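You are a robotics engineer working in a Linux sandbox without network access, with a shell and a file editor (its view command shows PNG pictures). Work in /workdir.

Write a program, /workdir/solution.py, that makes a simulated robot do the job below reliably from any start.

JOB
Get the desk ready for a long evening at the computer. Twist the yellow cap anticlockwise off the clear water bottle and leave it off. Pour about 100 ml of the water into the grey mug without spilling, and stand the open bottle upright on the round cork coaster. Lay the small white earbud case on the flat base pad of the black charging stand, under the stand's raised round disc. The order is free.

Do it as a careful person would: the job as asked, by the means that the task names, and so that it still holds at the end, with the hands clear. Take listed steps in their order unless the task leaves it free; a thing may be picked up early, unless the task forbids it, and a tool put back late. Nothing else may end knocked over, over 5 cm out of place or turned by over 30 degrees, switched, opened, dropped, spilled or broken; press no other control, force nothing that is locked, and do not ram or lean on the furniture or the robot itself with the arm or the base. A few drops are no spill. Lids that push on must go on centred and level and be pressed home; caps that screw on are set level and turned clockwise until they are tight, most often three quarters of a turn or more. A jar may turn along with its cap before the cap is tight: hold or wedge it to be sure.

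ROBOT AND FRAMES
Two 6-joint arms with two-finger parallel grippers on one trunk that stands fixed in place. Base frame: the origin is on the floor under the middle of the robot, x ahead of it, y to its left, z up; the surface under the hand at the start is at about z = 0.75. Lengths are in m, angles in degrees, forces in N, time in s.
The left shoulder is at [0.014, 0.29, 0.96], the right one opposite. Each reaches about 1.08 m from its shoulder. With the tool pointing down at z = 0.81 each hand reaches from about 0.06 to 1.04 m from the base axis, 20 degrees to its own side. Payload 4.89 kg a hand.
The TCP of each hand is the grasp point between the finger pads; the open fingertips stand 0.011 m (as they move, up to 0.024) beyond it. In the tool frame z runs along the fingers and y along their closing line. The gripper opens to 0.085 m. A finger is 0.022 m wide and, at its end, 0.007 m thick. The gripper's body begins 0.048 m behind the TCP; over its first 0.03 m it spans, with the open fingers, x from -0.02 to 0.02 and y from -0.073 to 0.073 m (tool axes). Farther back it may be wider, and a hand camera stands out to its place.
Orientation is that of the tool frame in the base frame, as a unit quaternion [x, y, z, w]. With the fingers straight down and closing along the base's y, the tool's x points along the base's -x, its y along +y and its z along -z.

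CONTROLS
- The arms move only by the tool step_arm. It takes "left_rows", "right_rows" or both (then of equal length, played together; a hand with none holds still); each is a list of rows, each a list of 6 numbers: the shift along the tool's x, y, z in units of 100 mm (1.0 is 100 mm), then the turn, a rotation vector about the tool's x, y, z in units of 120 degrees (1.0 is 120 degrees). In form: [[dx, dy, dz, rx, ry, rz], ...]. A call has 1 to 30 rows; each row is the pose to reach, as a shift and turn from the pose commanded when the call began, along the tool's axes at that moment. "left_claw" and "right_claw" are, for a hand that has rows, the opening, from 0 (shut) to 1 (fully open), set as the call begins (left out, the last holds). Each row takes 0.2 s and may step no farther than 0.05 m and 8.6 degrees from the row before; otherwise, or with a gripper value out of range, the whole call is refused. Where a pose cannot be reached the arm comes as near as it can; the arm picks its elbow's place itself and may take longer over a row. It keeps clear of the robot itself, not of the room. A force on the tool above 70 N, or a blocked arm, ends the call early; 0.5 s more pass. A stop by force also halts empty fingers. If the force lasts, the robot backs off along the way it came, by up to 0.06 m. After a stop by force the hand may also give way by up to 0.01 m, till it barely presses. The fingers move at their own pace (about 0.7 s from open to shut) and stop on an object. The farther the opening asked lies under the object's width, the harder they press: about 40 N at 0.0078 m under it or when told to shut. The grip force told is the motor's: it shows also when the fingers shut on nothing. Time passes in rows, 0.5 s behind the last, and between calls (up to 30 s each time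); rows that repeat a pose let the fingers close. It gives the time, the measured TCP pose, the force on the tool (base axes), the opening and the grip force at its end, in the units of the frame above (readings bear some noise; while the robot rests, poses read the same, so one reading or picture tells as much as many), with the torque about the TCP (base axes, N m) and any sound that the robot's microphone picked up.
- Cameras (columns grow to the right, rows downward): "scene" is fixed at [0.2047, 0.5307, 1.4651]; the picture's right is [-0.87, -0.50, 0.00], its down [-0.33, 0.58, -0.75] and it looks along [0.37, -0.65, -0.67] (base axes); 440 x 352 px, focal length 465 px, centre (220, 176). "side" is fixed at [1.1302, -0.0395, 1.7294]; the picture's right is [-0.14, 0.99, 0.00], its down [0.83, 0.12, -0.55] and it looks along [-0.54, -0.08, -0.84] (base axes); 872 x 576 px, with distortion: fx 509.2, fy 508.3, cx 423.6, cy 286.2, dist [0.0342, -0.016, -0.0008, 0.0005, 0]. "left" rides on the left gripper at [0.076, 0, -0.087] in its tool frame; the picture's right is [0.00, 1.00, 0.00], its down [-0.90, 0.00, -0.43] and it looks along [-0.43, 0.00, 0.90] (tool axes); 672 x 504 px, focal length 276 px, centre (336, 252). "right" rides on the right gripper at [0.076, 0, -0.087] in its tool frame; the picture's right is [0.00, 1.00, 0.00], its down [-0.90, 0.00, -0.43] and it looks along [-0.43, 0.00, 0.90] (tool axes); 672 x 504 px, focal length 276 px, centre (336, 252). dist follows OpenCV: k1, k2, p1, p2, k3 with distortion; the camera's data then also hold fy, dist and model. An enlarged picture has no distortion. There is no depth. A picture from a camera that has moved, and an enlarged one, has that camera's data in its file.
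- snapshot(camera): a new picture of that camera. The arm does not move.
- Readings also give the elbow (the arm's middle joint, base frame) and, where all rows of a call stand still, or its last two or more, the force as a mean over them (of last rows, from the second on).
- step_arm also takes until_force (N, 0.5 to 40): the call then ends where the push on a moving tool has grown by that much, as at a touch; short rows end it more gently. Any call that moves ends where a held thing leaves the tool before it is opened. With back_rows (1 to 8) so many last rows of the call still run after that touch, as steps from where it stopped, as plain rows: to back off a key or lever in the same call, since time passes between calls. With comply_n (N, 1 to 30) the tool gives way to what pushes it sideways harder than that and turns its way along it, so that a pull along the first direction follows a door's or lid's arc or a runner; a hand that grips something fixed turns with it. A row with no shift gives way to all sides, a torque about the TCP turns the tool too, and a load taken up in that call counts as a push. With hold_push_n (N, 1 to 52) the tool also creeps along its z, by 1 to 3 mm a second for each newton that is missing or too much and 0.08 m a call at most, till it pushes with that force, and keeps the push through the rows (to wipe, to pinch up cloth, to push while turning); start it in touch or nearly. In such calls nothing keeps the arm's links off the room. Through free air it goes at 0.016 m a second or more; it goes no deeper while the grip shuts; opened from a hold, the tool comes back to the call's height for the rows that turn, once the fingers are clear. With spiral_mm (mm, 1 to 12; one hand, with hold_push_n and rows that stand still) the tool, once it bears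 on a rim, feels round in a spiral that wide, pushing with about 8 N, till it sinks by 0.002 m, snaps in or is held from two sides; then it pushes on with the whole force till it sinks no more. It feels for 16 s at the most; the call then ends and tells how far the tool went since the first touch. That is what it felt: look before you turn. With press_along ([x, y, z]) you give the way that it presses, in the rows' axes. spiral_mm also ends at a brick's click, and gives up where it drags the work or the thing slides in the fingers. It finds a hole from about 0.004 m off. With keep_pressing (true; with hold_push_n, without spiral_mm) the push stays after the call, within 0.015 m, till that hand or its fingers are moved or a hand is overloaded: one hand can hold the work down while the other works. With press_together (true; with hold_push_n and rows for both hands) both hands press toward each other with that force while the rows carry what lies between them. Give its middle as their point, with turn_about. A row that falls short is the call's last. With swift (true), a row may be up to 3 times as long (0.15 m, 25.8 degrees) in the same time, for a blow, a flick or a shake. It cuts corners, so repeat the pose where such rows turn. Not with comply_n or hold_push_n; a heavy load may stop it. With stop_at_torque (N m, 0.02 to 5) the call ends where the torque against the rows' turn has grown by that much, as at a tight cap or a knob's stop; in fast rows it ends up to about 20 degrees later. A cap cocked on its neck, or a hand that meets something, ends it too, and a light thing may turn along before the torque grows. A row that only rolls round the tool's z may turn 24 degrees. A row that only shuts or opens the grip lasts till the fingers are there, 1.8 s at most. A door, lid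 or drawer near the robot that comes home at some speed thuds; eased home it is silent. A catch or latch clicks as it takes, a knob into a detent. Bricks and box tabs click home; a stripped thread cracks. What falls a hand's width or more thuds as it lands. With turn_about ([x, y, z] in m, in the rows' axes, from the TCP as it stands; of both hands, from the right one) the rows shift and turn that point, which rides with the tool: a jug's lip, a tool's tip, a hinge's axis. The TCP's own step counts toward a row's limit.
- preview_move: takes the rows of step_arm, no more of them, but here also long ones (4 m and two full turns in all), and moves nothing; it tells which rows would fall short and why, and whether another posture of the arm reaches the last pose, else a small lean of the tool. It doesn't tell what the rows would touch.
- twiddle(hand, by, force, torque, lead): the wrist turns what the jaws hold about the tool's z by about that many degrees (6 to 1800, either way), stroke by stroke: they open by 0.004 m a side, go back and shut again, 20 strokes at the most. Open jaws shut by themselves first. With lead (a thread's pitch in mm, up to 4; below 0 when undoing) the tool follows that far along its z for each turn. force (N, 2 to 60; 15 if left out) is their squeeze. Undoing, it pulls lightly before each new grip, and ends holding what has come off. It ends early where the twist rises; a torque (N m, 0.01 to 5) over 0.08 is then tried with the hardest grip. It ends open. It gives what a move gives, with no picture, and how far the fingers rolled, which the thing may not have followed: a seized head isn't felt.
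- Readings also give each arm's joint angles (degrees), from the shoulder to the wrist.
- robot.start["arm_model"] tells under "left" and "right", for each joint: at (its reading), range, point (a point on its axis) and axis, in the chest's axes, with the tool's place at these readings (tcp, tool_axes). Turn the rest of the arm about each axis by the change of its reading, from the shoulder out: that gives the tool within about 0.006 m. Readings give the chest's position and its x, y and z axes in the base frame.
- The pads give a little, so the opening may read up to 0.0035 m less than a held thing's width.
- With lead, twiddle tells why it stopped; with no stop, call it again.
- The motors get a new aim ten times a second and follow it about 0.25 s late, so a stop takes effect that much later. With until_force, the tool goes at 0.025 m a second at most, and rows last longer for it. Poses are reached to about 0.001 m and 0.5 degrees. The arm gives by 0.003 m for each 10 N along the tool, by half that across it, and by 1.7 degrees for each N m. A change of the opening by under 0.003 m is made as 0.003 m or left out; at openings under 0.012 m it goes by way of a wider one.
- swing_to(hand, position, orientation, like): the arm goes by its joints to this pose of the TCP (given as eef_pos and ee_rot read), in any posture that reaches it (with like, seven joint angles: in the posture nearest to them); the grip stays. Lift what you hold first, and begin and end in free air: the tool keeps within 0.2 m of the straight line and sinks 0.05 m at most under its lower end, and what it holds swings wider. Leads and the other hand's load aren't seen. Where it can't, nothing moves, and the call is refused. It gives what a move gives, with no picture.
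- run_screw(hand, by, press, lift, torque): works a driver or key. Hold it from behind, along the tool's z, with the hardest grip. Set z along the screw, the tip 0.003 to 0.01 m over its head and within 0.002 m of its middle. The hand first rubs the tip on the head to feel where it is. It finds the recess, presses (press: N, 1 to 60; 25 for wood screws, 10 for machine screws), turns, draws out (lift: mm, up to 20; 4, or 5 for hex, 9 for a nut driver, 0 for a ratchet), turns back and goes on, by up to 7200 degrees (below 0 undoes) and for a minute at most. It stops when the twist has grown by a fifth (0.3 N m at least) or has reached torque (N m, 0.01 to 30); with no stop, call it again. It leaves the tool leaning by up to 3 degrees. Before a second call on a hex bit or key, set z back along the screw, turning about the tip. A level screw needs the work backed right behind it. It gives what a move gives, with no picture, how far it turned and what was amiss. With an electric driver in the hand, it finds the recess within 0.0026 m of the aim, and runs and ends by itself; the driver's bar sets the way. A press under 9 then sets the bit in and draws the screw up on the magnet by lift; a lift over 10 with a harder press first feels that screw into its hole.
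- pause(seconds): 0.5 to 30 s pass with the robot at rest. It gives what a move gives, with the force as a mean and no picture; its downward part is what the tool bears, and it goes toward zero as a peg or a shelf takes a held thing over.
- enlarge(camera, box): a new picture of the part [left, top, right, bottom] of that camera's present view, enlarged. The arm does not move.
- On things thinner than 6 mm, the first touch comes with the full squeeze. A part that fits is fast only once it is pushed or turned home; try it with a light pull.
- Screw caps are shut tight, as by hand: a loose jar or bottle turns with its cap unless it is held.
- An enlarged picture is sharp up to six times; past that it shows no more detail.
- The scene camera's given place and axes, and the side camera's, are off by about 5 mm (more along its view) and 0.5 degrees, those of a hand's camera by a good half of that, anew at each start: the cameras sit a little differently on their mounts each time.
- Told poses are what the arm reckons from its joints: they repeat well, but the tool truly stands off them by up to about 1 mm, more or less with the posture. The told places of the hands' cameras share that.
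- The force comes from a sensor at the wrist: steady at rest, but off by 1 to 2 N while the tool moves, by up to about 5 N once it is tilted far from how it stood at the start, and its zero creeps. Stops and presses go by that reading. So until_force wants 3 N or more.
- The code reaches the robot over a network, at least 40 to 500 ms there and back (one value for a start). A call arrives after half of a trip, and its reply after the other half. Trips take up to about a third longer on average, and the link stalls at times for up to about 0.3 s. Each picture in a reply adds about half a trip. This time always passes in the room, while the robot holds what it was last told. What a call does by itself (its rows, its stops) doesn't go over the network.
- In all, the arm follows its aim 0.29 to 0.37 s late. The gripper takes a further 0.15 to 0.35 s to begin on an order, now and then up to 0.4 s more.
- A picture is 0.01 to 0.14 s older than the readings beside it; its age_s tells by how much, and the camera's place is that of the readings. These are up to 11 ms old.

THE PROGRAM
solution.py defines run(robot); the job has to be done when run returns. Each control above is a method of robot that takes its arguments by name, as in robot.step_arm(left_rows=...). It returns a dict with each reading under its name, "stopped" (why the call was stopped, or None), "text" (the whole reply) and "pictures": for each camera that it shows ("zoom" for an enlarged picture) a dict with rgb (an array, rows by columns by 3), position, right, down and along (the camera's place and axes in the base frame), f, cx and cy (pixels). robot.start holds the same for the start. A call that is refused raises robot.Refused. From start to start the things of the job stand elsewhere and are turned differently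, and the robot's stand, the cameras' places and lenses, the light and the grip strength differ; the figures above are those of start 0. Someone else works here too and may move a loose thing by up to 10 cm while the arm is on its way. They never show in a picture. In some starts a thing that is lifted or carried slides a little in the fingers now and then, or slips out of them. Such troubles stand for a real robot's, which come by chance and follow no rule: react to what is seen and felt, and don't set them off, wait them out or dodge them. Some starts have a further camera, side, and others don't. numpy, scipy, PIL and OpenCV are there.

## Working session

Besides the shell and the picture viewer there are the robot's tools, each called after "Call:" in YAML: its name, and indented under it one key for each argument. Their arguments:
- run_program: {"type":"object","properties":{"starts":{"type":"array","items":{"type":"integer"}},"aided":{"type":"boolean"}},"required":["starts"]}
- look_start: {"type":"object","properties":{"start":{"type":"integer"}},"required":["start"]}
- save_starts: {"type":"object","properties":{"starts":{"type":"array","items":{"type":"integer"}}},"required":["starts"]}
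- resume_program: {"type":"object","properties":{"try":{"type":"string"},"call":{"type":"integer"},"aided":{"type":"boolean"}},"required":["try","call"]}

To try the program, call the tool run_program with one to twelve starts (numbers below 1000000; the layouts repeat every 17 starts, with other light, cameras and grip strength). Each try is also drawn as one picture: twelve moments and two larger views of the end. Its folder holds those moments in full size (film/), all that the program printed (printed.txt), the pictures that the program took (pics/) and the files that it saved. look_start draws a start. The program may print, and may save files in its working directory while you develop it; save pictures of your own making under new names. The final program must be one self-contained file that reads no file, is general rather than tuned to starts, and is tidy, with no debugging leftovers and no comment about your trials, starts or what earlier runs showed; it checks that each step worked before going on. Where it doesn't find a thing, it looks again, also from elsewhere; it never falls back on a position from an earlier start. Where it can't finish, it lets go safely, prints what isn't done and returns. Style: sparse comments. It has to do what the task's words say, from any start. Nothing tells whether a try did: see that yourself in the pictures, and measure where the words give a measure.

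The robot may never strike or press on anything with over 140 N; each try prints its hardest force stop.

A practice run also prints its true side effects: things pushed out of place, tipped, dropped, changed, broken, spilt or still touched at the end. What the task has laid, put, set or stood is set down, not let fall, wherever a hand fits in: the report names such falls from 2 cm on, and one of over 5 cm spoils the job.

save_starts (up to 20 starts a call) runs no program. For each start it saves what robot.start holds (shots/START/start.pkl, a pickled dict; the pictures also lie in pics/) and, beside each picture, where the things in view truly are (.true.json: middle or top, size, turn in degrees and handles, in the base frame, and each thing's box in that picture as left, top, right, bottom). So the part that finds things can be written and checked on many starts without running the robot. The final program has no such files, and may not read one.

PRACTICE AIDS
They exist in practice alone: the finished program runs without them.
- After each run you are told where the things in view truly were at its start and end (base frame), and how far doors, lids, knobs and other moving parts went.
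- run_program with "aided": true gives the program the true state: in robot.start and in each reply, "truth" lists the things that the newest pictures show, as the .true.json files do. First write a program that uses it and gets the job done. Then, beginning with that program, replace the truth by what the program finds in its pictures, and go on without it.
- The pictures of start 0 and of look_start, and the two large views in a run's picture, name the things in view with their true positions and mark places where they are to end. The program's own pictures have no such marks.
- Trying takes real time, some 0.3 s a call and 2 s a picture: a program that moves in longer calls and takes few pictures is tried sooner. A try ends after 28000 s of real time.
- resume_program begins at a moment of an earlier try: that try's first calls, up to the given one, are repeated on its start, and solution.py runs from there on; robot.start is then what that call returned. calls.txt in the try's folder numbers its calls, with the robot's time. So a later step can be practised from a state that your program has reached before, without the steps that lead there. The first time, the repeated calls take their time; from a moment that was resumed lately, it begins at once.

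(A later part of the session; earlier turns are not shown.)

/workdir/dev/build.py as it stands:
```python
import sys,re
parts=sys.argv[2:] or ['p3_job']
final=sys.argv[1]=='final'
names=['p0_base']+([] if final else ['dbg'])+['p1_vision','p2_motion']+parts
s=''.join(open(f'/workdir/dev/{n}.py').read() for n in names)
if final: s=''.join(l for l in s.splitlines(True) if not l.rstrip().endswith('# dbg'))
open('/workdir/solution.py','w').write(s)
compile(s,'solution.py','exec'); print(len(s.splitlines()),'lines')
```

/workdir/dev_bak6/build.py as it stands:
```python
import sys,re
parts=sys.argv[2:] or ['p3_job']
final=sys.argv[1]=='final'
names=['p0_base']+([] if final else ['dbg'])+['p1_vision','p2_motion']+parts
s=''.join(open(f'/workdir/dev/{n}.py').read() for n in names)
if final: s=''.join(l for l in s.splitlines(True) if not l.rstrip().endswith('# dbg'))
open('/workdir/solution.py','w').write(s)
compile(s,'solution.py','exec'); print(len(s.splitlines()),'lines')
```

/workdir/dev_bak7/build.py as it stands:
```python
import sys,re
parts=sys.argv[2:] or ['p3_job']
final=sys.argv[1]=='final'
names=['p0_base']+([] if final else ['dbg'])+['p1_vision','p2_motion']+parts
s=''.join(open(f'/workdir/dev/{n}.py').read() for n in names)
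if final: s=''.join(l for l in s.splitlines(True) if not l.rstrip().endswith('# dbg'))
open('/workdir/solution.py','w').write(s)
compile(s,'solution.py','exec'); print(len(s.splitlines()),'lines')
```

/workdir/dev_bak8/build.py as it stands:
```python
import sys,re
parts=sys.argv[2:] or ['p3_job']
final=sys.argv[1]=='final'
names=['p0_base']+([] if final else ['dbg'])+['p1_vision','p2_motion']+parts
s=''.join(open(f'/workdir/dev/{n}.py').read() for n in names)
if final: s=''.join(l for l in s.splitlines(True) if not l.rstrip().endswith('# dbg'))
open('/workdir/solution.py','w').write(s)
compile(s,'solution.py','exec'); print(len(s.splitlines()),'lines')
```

```bash
cd /workdir && python3 dev/build.py final && cmp solution.py runs/060_start149/solution.py && echo same && python3 tmp/lint.py; grep -n "open(\|dbg\|log(\|truth\|pickle\|start0" solution.py; grep -n "#" solution.py; sed -n 88,530p solution.py
```

```text
1609 lines
same
unused top ['run']
Stuck unused [] set()
View unused [] set()
Desk unused [] set()
Arm unused [] set()
Eye unused [] set()
Job unused [] set()
129:                'light': lambda: np.log((r + g + b) / 3),
133:                'blue': lambda: np.log(b / r),
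19:# Sizes of the things; heights count from their feet.
26:# Parts of the stand, from the middle of the pad with x towards the stem: the white watch charger,
27:# and boxes (middle, half size) round the base and the raised parts.
36:# ---------------------------------------------------------------- geometry
92:# ---------------------------------------------------------------- pictures
97:# The hand's own fingers and body in its camera's picture.
211:            # The camera's height shows only against the desk top; till then it is held.
289:# channel, outline, height, inner and outer margin, least contrast
333:            # On the camera's side, the cap's outline is its lower edge.
526:    # Tea stains are narrow brown lines; the closing wipes them out.
540:# ---------------------------------------------------------------- keeping clear
645:# ---------------------------------------------------------------- arms
646:# A pose is (x, y, z, yaw, dip, roll), the angles as aim() takes them.
832:# ---------------------------------------------------------------- looking
835:# Before and after the left wrist is turned over.
839:# height looked at, distance, half the width in view, and slants of the view to try
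955:# ---------------------------------------------------------------- the job
962:# A case that has slid may hang open from its lid.
966:# What the bottle can hold at a tilt, and where its lip then goes: over the rim, and short of the mug's middle.
1052:    # The water
1313:    # The earbud case
1543:    # When something goes wrong
1602:    # Once more, as the bottle or the coaster may have been moved meanwhile.
    normal = heading(np.arange(n) * 360 / n)
    return normal * radius, normal


# ---------------------------------------------------------------- pictures

EYE = np.array([0.076, 0.0, -0.087])
EYE_AXES = np.array([[0, 1, 0], [-0.9017, 0, -0.4323], [-0.4323, 0, 0.9017]]).T
FRAME, FOCAL = (672, 504), 275.8
# The hand's own fingers and body in its camera's picture.
OWN_HAND = np.array([[0, 385], [140, 350], [195, 288], [255, 288], [245, 370], [245, 430], [427, 430],
                     [427, 370], [417, 288], [477, 288], [532, 350], [672, 385], [672, 504], [0, 504]])


class View:
    def __init__(self, picture, mount=np.zeros(6), tint=np.ones(3)):
        axes = np.column_stack([picture[k] for k in ('right', 'down', 'along')])
        self.eye = picture['position'] + axes @ mount[:3]
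        self.axes = axes @ Rotation.from_rotvec(mount[3:]).as_matrix()
        self.f = picture['f']
        self.centre = np.array([picture['cx'], picture['cy']]) - 0.5
        self.rgb = picture['rgb'].astype(np.float32) / tint.astype(np.float32)
        self.seen = np.ones(self.rgb.shape[:2], np.float32)
        hand = (OWN_HAND - np.array(FRAME) / 2) * self.f / FOCAL + self.centre
        cv2.fillPoly(self.seen, [hand.astype(np.int32)], 0)
        self.channels = {}

    def pixel(self, points):
        c = (np.asarray(points) - self.eye) @ self.axes
        return c[..., :2] / np.maximum(c[..., 2:], 1e-3) * self.f + self.centre

    def ray(self, pixels):
        u = (np.asarray(pixels) - self.centre) / self.f
        return np.concatenate([u, np.ones_like(u[..., :1])], -1) @ self.axes.T

    def channel(self, name):
        if name not in self.channels:
            r, g, b = cv2.split(cv2.GaussianBlur(self.rgb, (0, 0), 0.7) + 8)
            top, low = np.maximum(np.maximum(r, g), b), np.minimum(np.minimum(r, g), b)
            hue = (g - b) / np.maximum(r - b, 4)
            self.channels[name] = {
                'light': lambda: np.log((r + g + b) / 3),
                'white': lambda: np.clip(2 * low - top, 0, 255) / 128,
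                'yellow': lambda: np.clip((np.minimum(r, g) - b) / top * 3 - 0.4, 0, 1) * np.clip(hue * 8 - 4.9, 0, 1),
                'cork': lambda: np.clip((r - b) / 70, 0, 1),
                'blue': lambda: np.log(b / r),
            }[name]().astype(np.float32)
        return self.channels[name]

    def read(self, image, pixels):
        """Values of an image at rows by columns of pixels; NaN where they are not seen."""
        image = self.channel(image) if isinstance(image, str) else image
        u = pixels.astype(np.float32)
        values = cv2.remap(image, u, None, cv2.INTER_LINEAR)
        values[cv2.remap(self.seen, u, None, cv2.INTER_LINEAR) < 0.99] = np.nan
        return values

    def sample(self, image, points):
        return self.read(image, self.pixel(points))


def grid(x0, x1, y0, y1, step, height=0.0):
    x, y = np.meshgrid(np.arange(x0, x1, step), np.arange(y0, y1, step), indexing='ij')
    return np.stack([x, y, np.full_like(x, DESK + height)], -1)


def desk_tint(pictures):
    """Colour cast of the camera, taking the dark desk top as grey."""
    points = grid(0.5, 0.9, -0.4, 0.3, 0.005)
    views = [View(p) for p in pictures]
    colours = np.vstack([v.sample(v.rgb, points).reshape(-1, 3) for v in views])
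    colours = colours[np.isfinite(colours[:, 0]) & (colours.min(1) > 20)]
    return np.median(colours / colours.mean(1, keepdims=True), axis=0)


def calibrate(pictures):
    """How the hand's camera sits on its mount, from features seen in several pictures."""
    sift = cv2.SIFT_create(contrastThreshold=0.012)
    found = []
    for p in pictures:
        grey = (np.sqrt(cv2.cvtColor(p['rgb'], cv2.COLOR_RGB2GRAY) / 255) * 255).astype(np.uint8)
        points, codes = sift.detectAndCompute(grey, View(p).seen.astype(np.uint8))
        found.append((np.array([k.pt for k in points]) - 0.25, codes))
    pairs = []
    for i in range(len(pictures)):
        for j in range(i):
            if min(len(found[i][0]), len(found[j][0])) < 2:
                continue
            matches = cv2.BFMatcher().knnMatch(found[i][1], found[j][1], k=2)
            good = [(m.queryIdx, m.trainIdx) for m, n in matches if m.distance < 0.8 * n.distance]
            if good:
                a, b = np.array(good).T
                pairs.append((i, j, found[i][0][a], found[j][0][b]))
    bare = [dict(p, rgb=p['rgb'][:1, :1]) for p in pictures]

    def meet(mount):
        views = [View(p, mount) for p in bare]
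        gaps, heights = [], []
        for i, j, a, b in pairs:
            ra, rb, base = views[i].ray(a), views[j].ray(b), views[j].eye - views[i].eye
            n = np.cross(ra, rb)
            nn = (n * n).sum(1) + 1e-12
            gaps.append(n @ base / np.sqrt(nn))
            heights.append(views[i].eye[2] + ra[:, 2] * (np.cross(base, rb) * n).sum(1) / nn - DESK)
        return np.concatenate(gaps), np.concatenate(heights)

    mount = np.zeros(6)
    if not pairs:
        return mount
    spread = np.array([0.003, 0.003, 0.006] + [math.radians(0.3)] * 3)
    for gate, level in ((0.012, None), (0.003, None), (0.002, 0.006), (0.002, 0.003)):
        gaps, heights = meet(mount)
        use = (np.abs(gaps) < gate) & (heights > -0.03) & (heights < 0.25)
        if use.sum() < 40:
            return np.zeros(6)
        flat = np.zeros_like(use)
        if level:
            tries = np.arange(-0.022, 0.022, 0.0005)
            top = max(tries, key=lambda h: (use & (np.abs(heights - h) < 0.0015)).sum())
            flat = use & (np.abs(heights - top) < level)

        def misfit(x):
            gaps, heights = meet(x * spread)
            # The camera's height shows only against the desk top; till then it is held.
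            return np.r_[gaps[use] / 0.0008, heights[flat] / 0.002, x, 0 if level else 1000 * EYE_AXES[2] @ x[:3]]

        mount = least_squares(misfit, mount / spread, loss='soft_l1', diff_step=1e-3, x_scale=1.0).x * spread
    return mount


def search(view, channel, outline, height, inside, outside, area, yaws, step, hidden):
    """Places (score, x, y, yaw) where the channel falls across the outline, at all but a few hidden points."""
    points = grid(*area, step, height)
    flat = view.sample(channel, points)
    rows, cols = flat.shape
    pad = int((np.abs(outline[0]).max() * 1.5 + outside) / step) + 2
    flat = np.pad(flat, pad, constant_values=np.nan)

    def moved(offset):
        i, j = pad + np.round(offset[:2] / step).astype(int)
        return flat[i:i + rows, j:j + cols]

    scores = []
    for yaw in yaws:
        edge, normal = (part @ spin(yaw).T for part in outline)
        steps = np.nan_to_num([moved(p - inside * n) - moved(p + outside * n) for p, n in zip(edge, normal)])
        scores.append(np.sort(steps, axis=0)[hidden:hidden + 6].mean(0))
    best, turn = np.max(scores, axis=0), np.argmax(scores, axis=0)
    places = []
    for _ in range(3):
        i, j = np.unravel_index(best.argmax(), best.shape)
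        places.append((best[i, j], *points[i, j, :2], yaws[turn[i, j]]))
        best[np.linalg.norm(points - points[i, j], axis=-1) < 0.03] = -1
    return places


def fit_edges(view, parts, place, span=0.005, turns=False):
    """Refines a place (x, y, yaw). Each part is (channel, points, outward directions, tangents).

    Returns the place and the share of the points that lie on an edge falling outwards."""
    points, outward, tangent = (np.vstack([part[k] for part in parts]) for k in (1, 2, 3))
    owner = np.concatenate([[k] * len(part[1]) for k, part in enumerate(parts)])
    scale = view.f / np.linalg.norm(at(place, points[:, 2].mean()) - view.eye)
    x = np.r_[place, 0.0]
    free = np.array([1, 1, turns, 1], bool)

    def pixels(x, shift=0):
        return view.pixel((points + outward * x[3] + shift) @ spin(x[2]).T + at(x))

    for width in (span, span / 2, span / 3):
        here = pixels(x)
        normal = (pixels(x, tangent * 1e-4) - here)[:, ::-1] * [1, -1]
        normal /= np.linalg.norm(normal, axis=1, keepdims=True) + 1e-12
        normal *= np.sign(((pixels(x, outward * 1e-4) - here) * normal).sum(1, keepdims=True))
        offsets = np.linspace(-1, 1, 41) * max(width * scale, 2.5)
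        lines = here[:, None] + offsets[None, :, None] * normal[:, None]
        values = np.zeros(lines.shape[:2], np.float32)
        for k, part in enumerate(parts):
            values[owner == k] = view.read(part[0], lines[owner == k])
        fall = np.nan_to_num(values[:, :-4] - values[:, 4:])
        target = lines[np.arange(len(lines)), fall.argmax(1) + 2]
        strong = fall.max(1) > 0.012
        if strong.sum() < 8:
            return np.asarray(place, float), 0.0

        def misfit(change):
            y = x.copy()
            y[free] += change
            return np.r_[(((pixels(y) - target) * normal).sum(1) / scale)[strong], y[3]] * 1000

        fit = least_squares(misfit, np.zeros(free.sum()), loss='cauchy', f_scale=0.6,
                            x_scale=np.array([0.001, 0.001, 1, 0.001])[free])
        x[free] += fit.x
    close = (np.abs(fit.fun[:-1]) < max(1.0, 700 / scale)).sum() / len(points)
    return x[:3], close if abs(x[3]) < 0.003 else 0.0


def level_part(channel, outline, height):
    return channel, outline[0] + height * UP, outline[1], np.cross(UP, outline[1])


# channel, outline, height, inner and outer margin, least contrast
LOOKS = {
    'bottle': ('yellow', lambda n: circle(CAP_R, n), CAP_TOP - 0.004, 0.006, 0.014, 0.3),
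    'neck': ('yellow', lambda n: circle(CAP_R, n), RING_H, 0.001, 0.006, 0.1),
    'mug': ('light', lambda n: circle(MUG_R - 0.0005, n), MUG_H - 0.001, 0.002, 0.005, 0.15),
    'coaster': ('cork', lambda n: circle(COASTER_R, n), COASTER_H - 0.001, 0.006, 0.006, 0.3),
    'case': ('white', lambda n: rounded(CASE_L - 0.001, CASE_W - 0.001, 0.012, n), CASE_H - 0.003, 0.005, 0.009, 0.4),
    'case on edge': ('white', lambda n: rounded(CASE_L - 0.001, CASE_H, 0.005, n), CASE_W - 0.012, 0.005, 0.009, 0.4),
    'puck': ('white', lambda n: circle(PUCK_R, n), PAD_H + PUCK[2], 0.009, 0.012, 0.4),
}
STANCES = ('case', 'case on edge')
WORK_AREA = (0.34, 1.14, -0.7, 0.6)


def spot(view, name, near=None, radius=0.15):
    """Candidates (score, x, y, yaw) for a thing in one view, the best first."""
    channel, outline, height, inside, outside, least = LOOKS[name]
    area = WORK_AREA if near is None else (near[0] - radius, near[0] + radius, near[1] - radius, near[1] + radius)
    yaws = range(-90, 90, 15) if name in STANCES else (0,)
    places = search(view, channel, outline(16), height, inside, outside, area, yaws,
                    0.002 if near is None else 0.0015, 6 if name == 'coaster' else 2)
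    return [p for p in places if p[0] > least]


def candidates(views, name):
    """Places (x, y, yaw, score) where views agree on a thing, the likeliest first."""
    found = np.array([p for view in views for p in spot(view, name)]).reshape(-1, 4)
    places = []
    while len(found):
        close = cdist(found[:, 1:3], found[:, 1:3]) < 0.015
        chosen = close[(close @ found[:, 0]).argmax()]
        group, found = found[chosen], found[~chosen]
        places.append(np.r_[np.median(group[:, 1:3], axis=0), group[group[:, 0].argmax(), 3], group[:, 0].sum()])
    if name == 'case':
        places.sort(key=lambda place: sum(case_shows(view, place, name) for view in views) < 3)
    return places


def measure(view, name, near, radius):
    """The exact place (x, y, yaw) of a thing in a close view, or None."""
    channel, outline, height = LOOKS[name][:3]
    edge, normal = outline(64)
    for _, *place in spot(view, name, near, radius) + [(0, *near[:2], 0)] * (name == 'neck'):
        if name == 'bottle':
            # On the camera's side, the cap's outline is its lower edge.
            height = np.where(normal @ (view.eye - at(place)) > 0, RING_H - 0.0025, CAP_TOP - 0.0015)[:, None]
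        place, share = fit_edges(view, [level_part(channel, (edge, normal), height)], place,
                                 0.008 if name == 'bottle' else 0.005, name in STANCES)
        if name == 'mug' and np.mean(view.sample('cork', [at(place, height) + circle(0.008, 12)[0]]) > 0.6) > 0.5:
            continue
        if name in STANCES and not case_shows(view, place, name):
            continue
        if name == 'case on edge' and lid_side(view, place) is None:
            continue
        if share > (0.4 if name == 'coaster' else 0.55):
            return place
    return None


def case_shows(view, place, stance):
    """Whether the case's top shows at this place: white, and crossed by no sharp edge."""
    edge, normal = rounded(CASE_L, CASE_W, 0.012, 100)
    if stance == 'case':
        top = np.array([(edge - 0.006 * normal) * k + CASE_H * UP for k in (1, 0.5)])
    else:
        top = np.array([np.linspace([-0.018, y, CASE_W], [0.018, y, CASE_W], 28) for y in (-0.008, 0.008)])
    turned = spin(place[2]).T
    light, white = (np.nan_to_num(view.sample(name, at(place, -0.001) + top @ turned)) for name in ('light', 'white'))
    desk = np.nanmedian(np.r_[view.sample('white', [at(place) + (edge + 0.025 * normal) @ turned])[0], 0.4])
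    return np.abs(light[:, 2:] - light[:, :-2]).max() < 0.4 and np.median(white) > desk + 0.35


def lid_comes_first(view, edge, across, along):
    """Whether the thin lid lies between this edge of the case and its dark seam; None if no seam shows."""
    steps = np.arange(-0.006, 0.027, 0.00025)
    points = edge + steps[:, None, None] * across + np.linspace(-0.009, 0.009, 11)[:, None] * along
    light = np.median(np.nan_to_num(view.sample('light', points)), axis=1).astype(np.float32)
    offsets = steps - steps[np.argmax(light[6:54] - light[:48]) + 3]
    dips = cv2.morphologyEx(light[:, None], cv2.MORPH_BLACKHAT, np.ones((21, 1), np.uint8))[:, 0]
    dips[(offsets < 0.006) | (offsets > 0.02)] = 0
    seam = offsets[dips.argmax()]
    return bool(seam < CASE_H / 2) if dips.max() > 0.25 and np.abs(seam - SEAM_DEPTHS).min() < 0.002 else None


def lid_side(view, place):
    """The bearing that the lid of a case on its edge faces; None if unclear."""
    far = place[2] + math.copysign(90, heading(place[2] + 90) @ (at(place) - view.eye))
    edge = at(place, CASE_W - 0.002) + heading(far) * CASE_H / 2
    first = lid_comes_first(view, edge, -heading(far), heading(place[2]))
    return None if first is None else far + 180 * (not first)


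def lid_is_down(view, foot, yaw):
    """For a case lying flat with the middle of its underside at foot; None if it doesn't show so."""
    near = yaw + math.copysign(90, heading(yaw + 90) @ (view.eye - foot))
    return lid_comes_first(view, foot + 0.002 * UP + heading(near) * (CASE_W / 2 - 0.001), UP, heading(yaw))


def pale_body(view, near, height, least=0.9, gap=1):
    """The middle of the nearest pale body of about the case's size, or None.

    least is its smallest area, as a share of the case's top; dark gaps under gap millimetres are bridged."""
    points = grid(near[0] - 0.095, near[0] + 0.095, near[1] - 0.09, near[1] + 0.09, 0.001, height)
    light = view.sample('light', points)
    pale = (np.nan_to_num(light) > np.nanpercentile(light, [50, 98]).mean()).astype(np.uint8)
    for step, size in ((cv2.MORPH_CLOSE, gap), (cv2.MORPH_OPEN, 13)):
        pale = cv2.morphologyEx(pale, step, np.ones((size, size), np.uint8))
    count, labels = cv2.connectedComponents(pale)
    for body in sorted((labels == k for k in range(1, count)), key=lambda body: apart(points[body].mean(0), near)):
        if least < body.sum() * 1e-6 / (CASE_L * CASE_W) < 2 and np.median(light[body]) > np.nanmedian(light) + 0.5:
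            return points[body].mean(0)
    return None


def cap_is_on(view, bottle):
    top = at(bottle, CAP_TOP - 0.002) + [circle(r, 12)[0] for r in (0.002, 0.004, 0.006)]
    return np.nanmedian(view.sample('yellow', top)) > 0.5


def ring_in_hand(view, position, axes):
    """Where the yellow ring on the bottle's neck is in the left tool's frame; None if it doesn't show."""
    middles = np.array(list(product(np.arange(0.055, 0.13, 0.001), [0], np.arange(-0.06, 0.06, 0.001))))
    across = np.cross(middles, [0, 1, 0]) / np.linalg.norm(middles, axis=1, keepdims=True)
    rim = np.stack([c * across + [0, s, 0] for c, s, _ in circle(1, 24)[0]], 1)
    on, outside, inside = (np.nan_to_num(view.sample('yellow', position + (middles[:, None] + r * rim) @ axes.T))
                           for r in (0.015, 0.023, 0.003))
    score = (on - outside - inside).mean(1)
    return middles[score > 0.9 * score.max()].mean(0) if score.max() > 0.25 else None


def puck_part(middle):
    facing = aim(180, -30)
    ring, out = (part @ facing.T for part in circle(PUCK_R, 28))
    return 'white', ring + middle + PAD_H * UP, out, np.cross(facing[:, 2], out)


def stand_parts():
    edge, normal = rounded(0.093, 0.111, 0.02, 140)
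    front = normal[:, 0] < -0.45
    stem = np.linspace([0.04, 0, PAD_H + 0.004], [0.04, 0, PAD_H + 0.05], 10)
    side = np.tile([0.0, 1, 0], (10, 1))
    return [level_part('light', (edge[front] + [0.0135, 0, 0], normal[front]), PAD_H - 0.001), puck_part(PUCK),
            ('light', np.vstack([stem + 0.0042 * side, stem - 0.0042 * side]), np.vstack([-side, side]),
             np.tile(UP, (20, 1)))]


def measure_stand(view, near):
    """The pad's place (x, y, yaw): its white puck gives a first fix, the base's black front the turn."""
    parts = stand_parts()
    _, edge, normal, _ = parts[0]
    stem = np.linspace([0.04, 0, PAD_H + 0.008], [0.04, 0, PAD_H + 0.05], 12)
    dark = np.vstack([edge - 0.007 * UP, stem])
    light = np.vstack([edge - 0.005 * normal, stem + [0, 0.009, 0]])

    def contrast(place):
        values = view.sample('light', np.array([light, dark]) @ spin(place[2]).T + at(place))
        return np.clip(np.nan_to_num(values[0] - values[1]), -1, 0.7).mean()

    for _, *puck in spot(view, 'puck', near):
        puck, roundness = fit_edges(view, [puck_part(PUCK * UP)], puck, 0.015)
        place = max((np.r_[(at(puck) - spin(yaw) @ PUCK)[:2], yaw] for yaw in range(-60, 61, 2)), key=contrast)
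        fitted, share = fit_edges(view, parts, place, turns=True)
        if roundness > 0.6 and contrast(place) > 0.35 and share > 0.65:
            return fitted
    return None


def handle_bearing(views, mug):
    """Direction of the mug's handle: a pale bar beside the rim in every view. None if unclear."""
    yaws = np.arange(0, 360, 3)
    radii = np.linspace(0.046, 0.068, 8)
    height = np.interp(radii, [0.046, 0.056, 0.068], [0.078, 0.077, 0.067])
    bar = at(mug) + heading(yaws)[:, None] * radii[:, None] + height[:, None] * UP
    side = heading(yaws + 90)[:, None] * 0.013
    scores = []
    for view in views:
        middle, left, right = (view.sample('light', bar + k * side) for k in (0, 1, -1))
        scores.append(np.clip(np.nan_to_num(middle - np.maximum(left, right)), -0.1, 0.3).mean(1))
    score = np.mean(scores, axis=0)
    best = yaws[score.argmax()]
    rival = score[np.abs(wrap(yaws - best)) > 25].max()
    return float(best) if score.max() > max(rival, 0) + 0.04 else None


MAP_AREA, MAP_STEP = (0.3, 1.15, -0.75, 0.7), 0.004


def on_map(image, x, y):
    i, j = (np.clip(np.round((v - low) / MAP_STEP).astype(int), 0, size - 1)
            for v, low, size in zip((x, y), MAP_AREA[::2], image.shape))
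    return image[i, j]


def bareness(view):
    """1 where a picture shows plain dark desk top, 0 elsewhere."""
    light = view.channel('light')
    smooth = cv2.GaussianBlur(light, (0, 0), 1.0)
    edges = cv2.morphologyEx(smooth, cv2.MORPH_GRADIENT, np.ones((3, 3), np.uint8))
    usual = np.nanmedian(view.sample('light', grid(0.5, 0.9, -0.4, 0.3, 0.01)))
    around = cv2.medianBlur(np.clip(light * 40, 0, 255).astype(np.uint8), 61) / 40
    rgb = cv2.GaussianBlur(view.rgb, (0, 0), 1.2)
    colour = np.ptp(rgb, axis=2) / (rgb.max(2) + 20)
    plain = (edges < 0.2) & (colour < 0.12) & (np.abs(smooth - around) < 0.4) & (np.abs(around - usual - 0.15) < 0.65)
    return large_parts(cv2.morphologyEx(plain.astype(np.uint8), cv2.MORPH_OPEN, np.ones((3, 3), np.uint8)), 4000)


def large_parts(mask, least):
    _, labels, stats, _ = cv2.connectedComponentsWithStats(mask.astype(np.uint8), connectivity=4)
    return ((stats[labels, cv2.CC_STAT_AREA] >= least) & (labels > 0)).astype(np.float32)


def clutter_map(views):
    """Cells of the desk that most views don't show as bare, and the x of the desk's front edge."""
    cells = grid(*MAP_AREA, MAP_STEP, 0.003)
    bare = np.array([view.sample(bareness(view), cells) for view in views])
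    taken = (bare > 0.5).sum(0) <= 0.35 * np.isfinite(bare).sum(0)
    front = int(np.argmax(taken.mean(1) < 0.4))
    taken[:front + 2] = False
    return large_parts(taken, 12) > 0, cells[front, 0, 0]


def water_wall(view, mug):
    """Heights on the mug's far inner wall, and its blueness there."""
    heights = np.arange(-0.004, 0.075, 0.00025)
    radii = np.interp(heights, [MUG_FLOOR, MUG_H], MUG_BORE)
    around = heading(bearing(at(mug) - view.eye) + np.linspace(-40, 40, 41))
    wall = at(mug) + around * radii[:, None, None] + heights[:, None, None] * UP
    sight = view.eye - wall
    mouth = wall + sight * ((MUG_H - heights)[:, None] / sight[..., 2])[..., None] - at(mug, MUG_H)
    blue = np.where(np.linalg.norm(mouth, axis=-1) < MUG_BORE[1] - 0.001, view.sample('blue', wall), np.nan)
    return heights, blue


def water_in(view, mug):
    """Millilitres in the mug, from the line where the bluish water meets the cream wall; None if unclear."""
    heights, blue = water_wall(view, mug)
    rows = np.isfinite(blue).sum(1) > 10
    # Tea stains are narrow brown lines; the closing wipes them out.
    filled = np.nan_to_num(blue, nan=-9).astype(np.float32)
    clean = cv2.morphologyEx(filled, cv2.MORPH_CLOSE, np.ones((25, 1), np.uint8))
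    heights, blue = heights[rows], np.nanmedian(np.where(np.isfinite(blue), clean, np.nan)[rows], axis=1)
    if len(blue) < 100:
```

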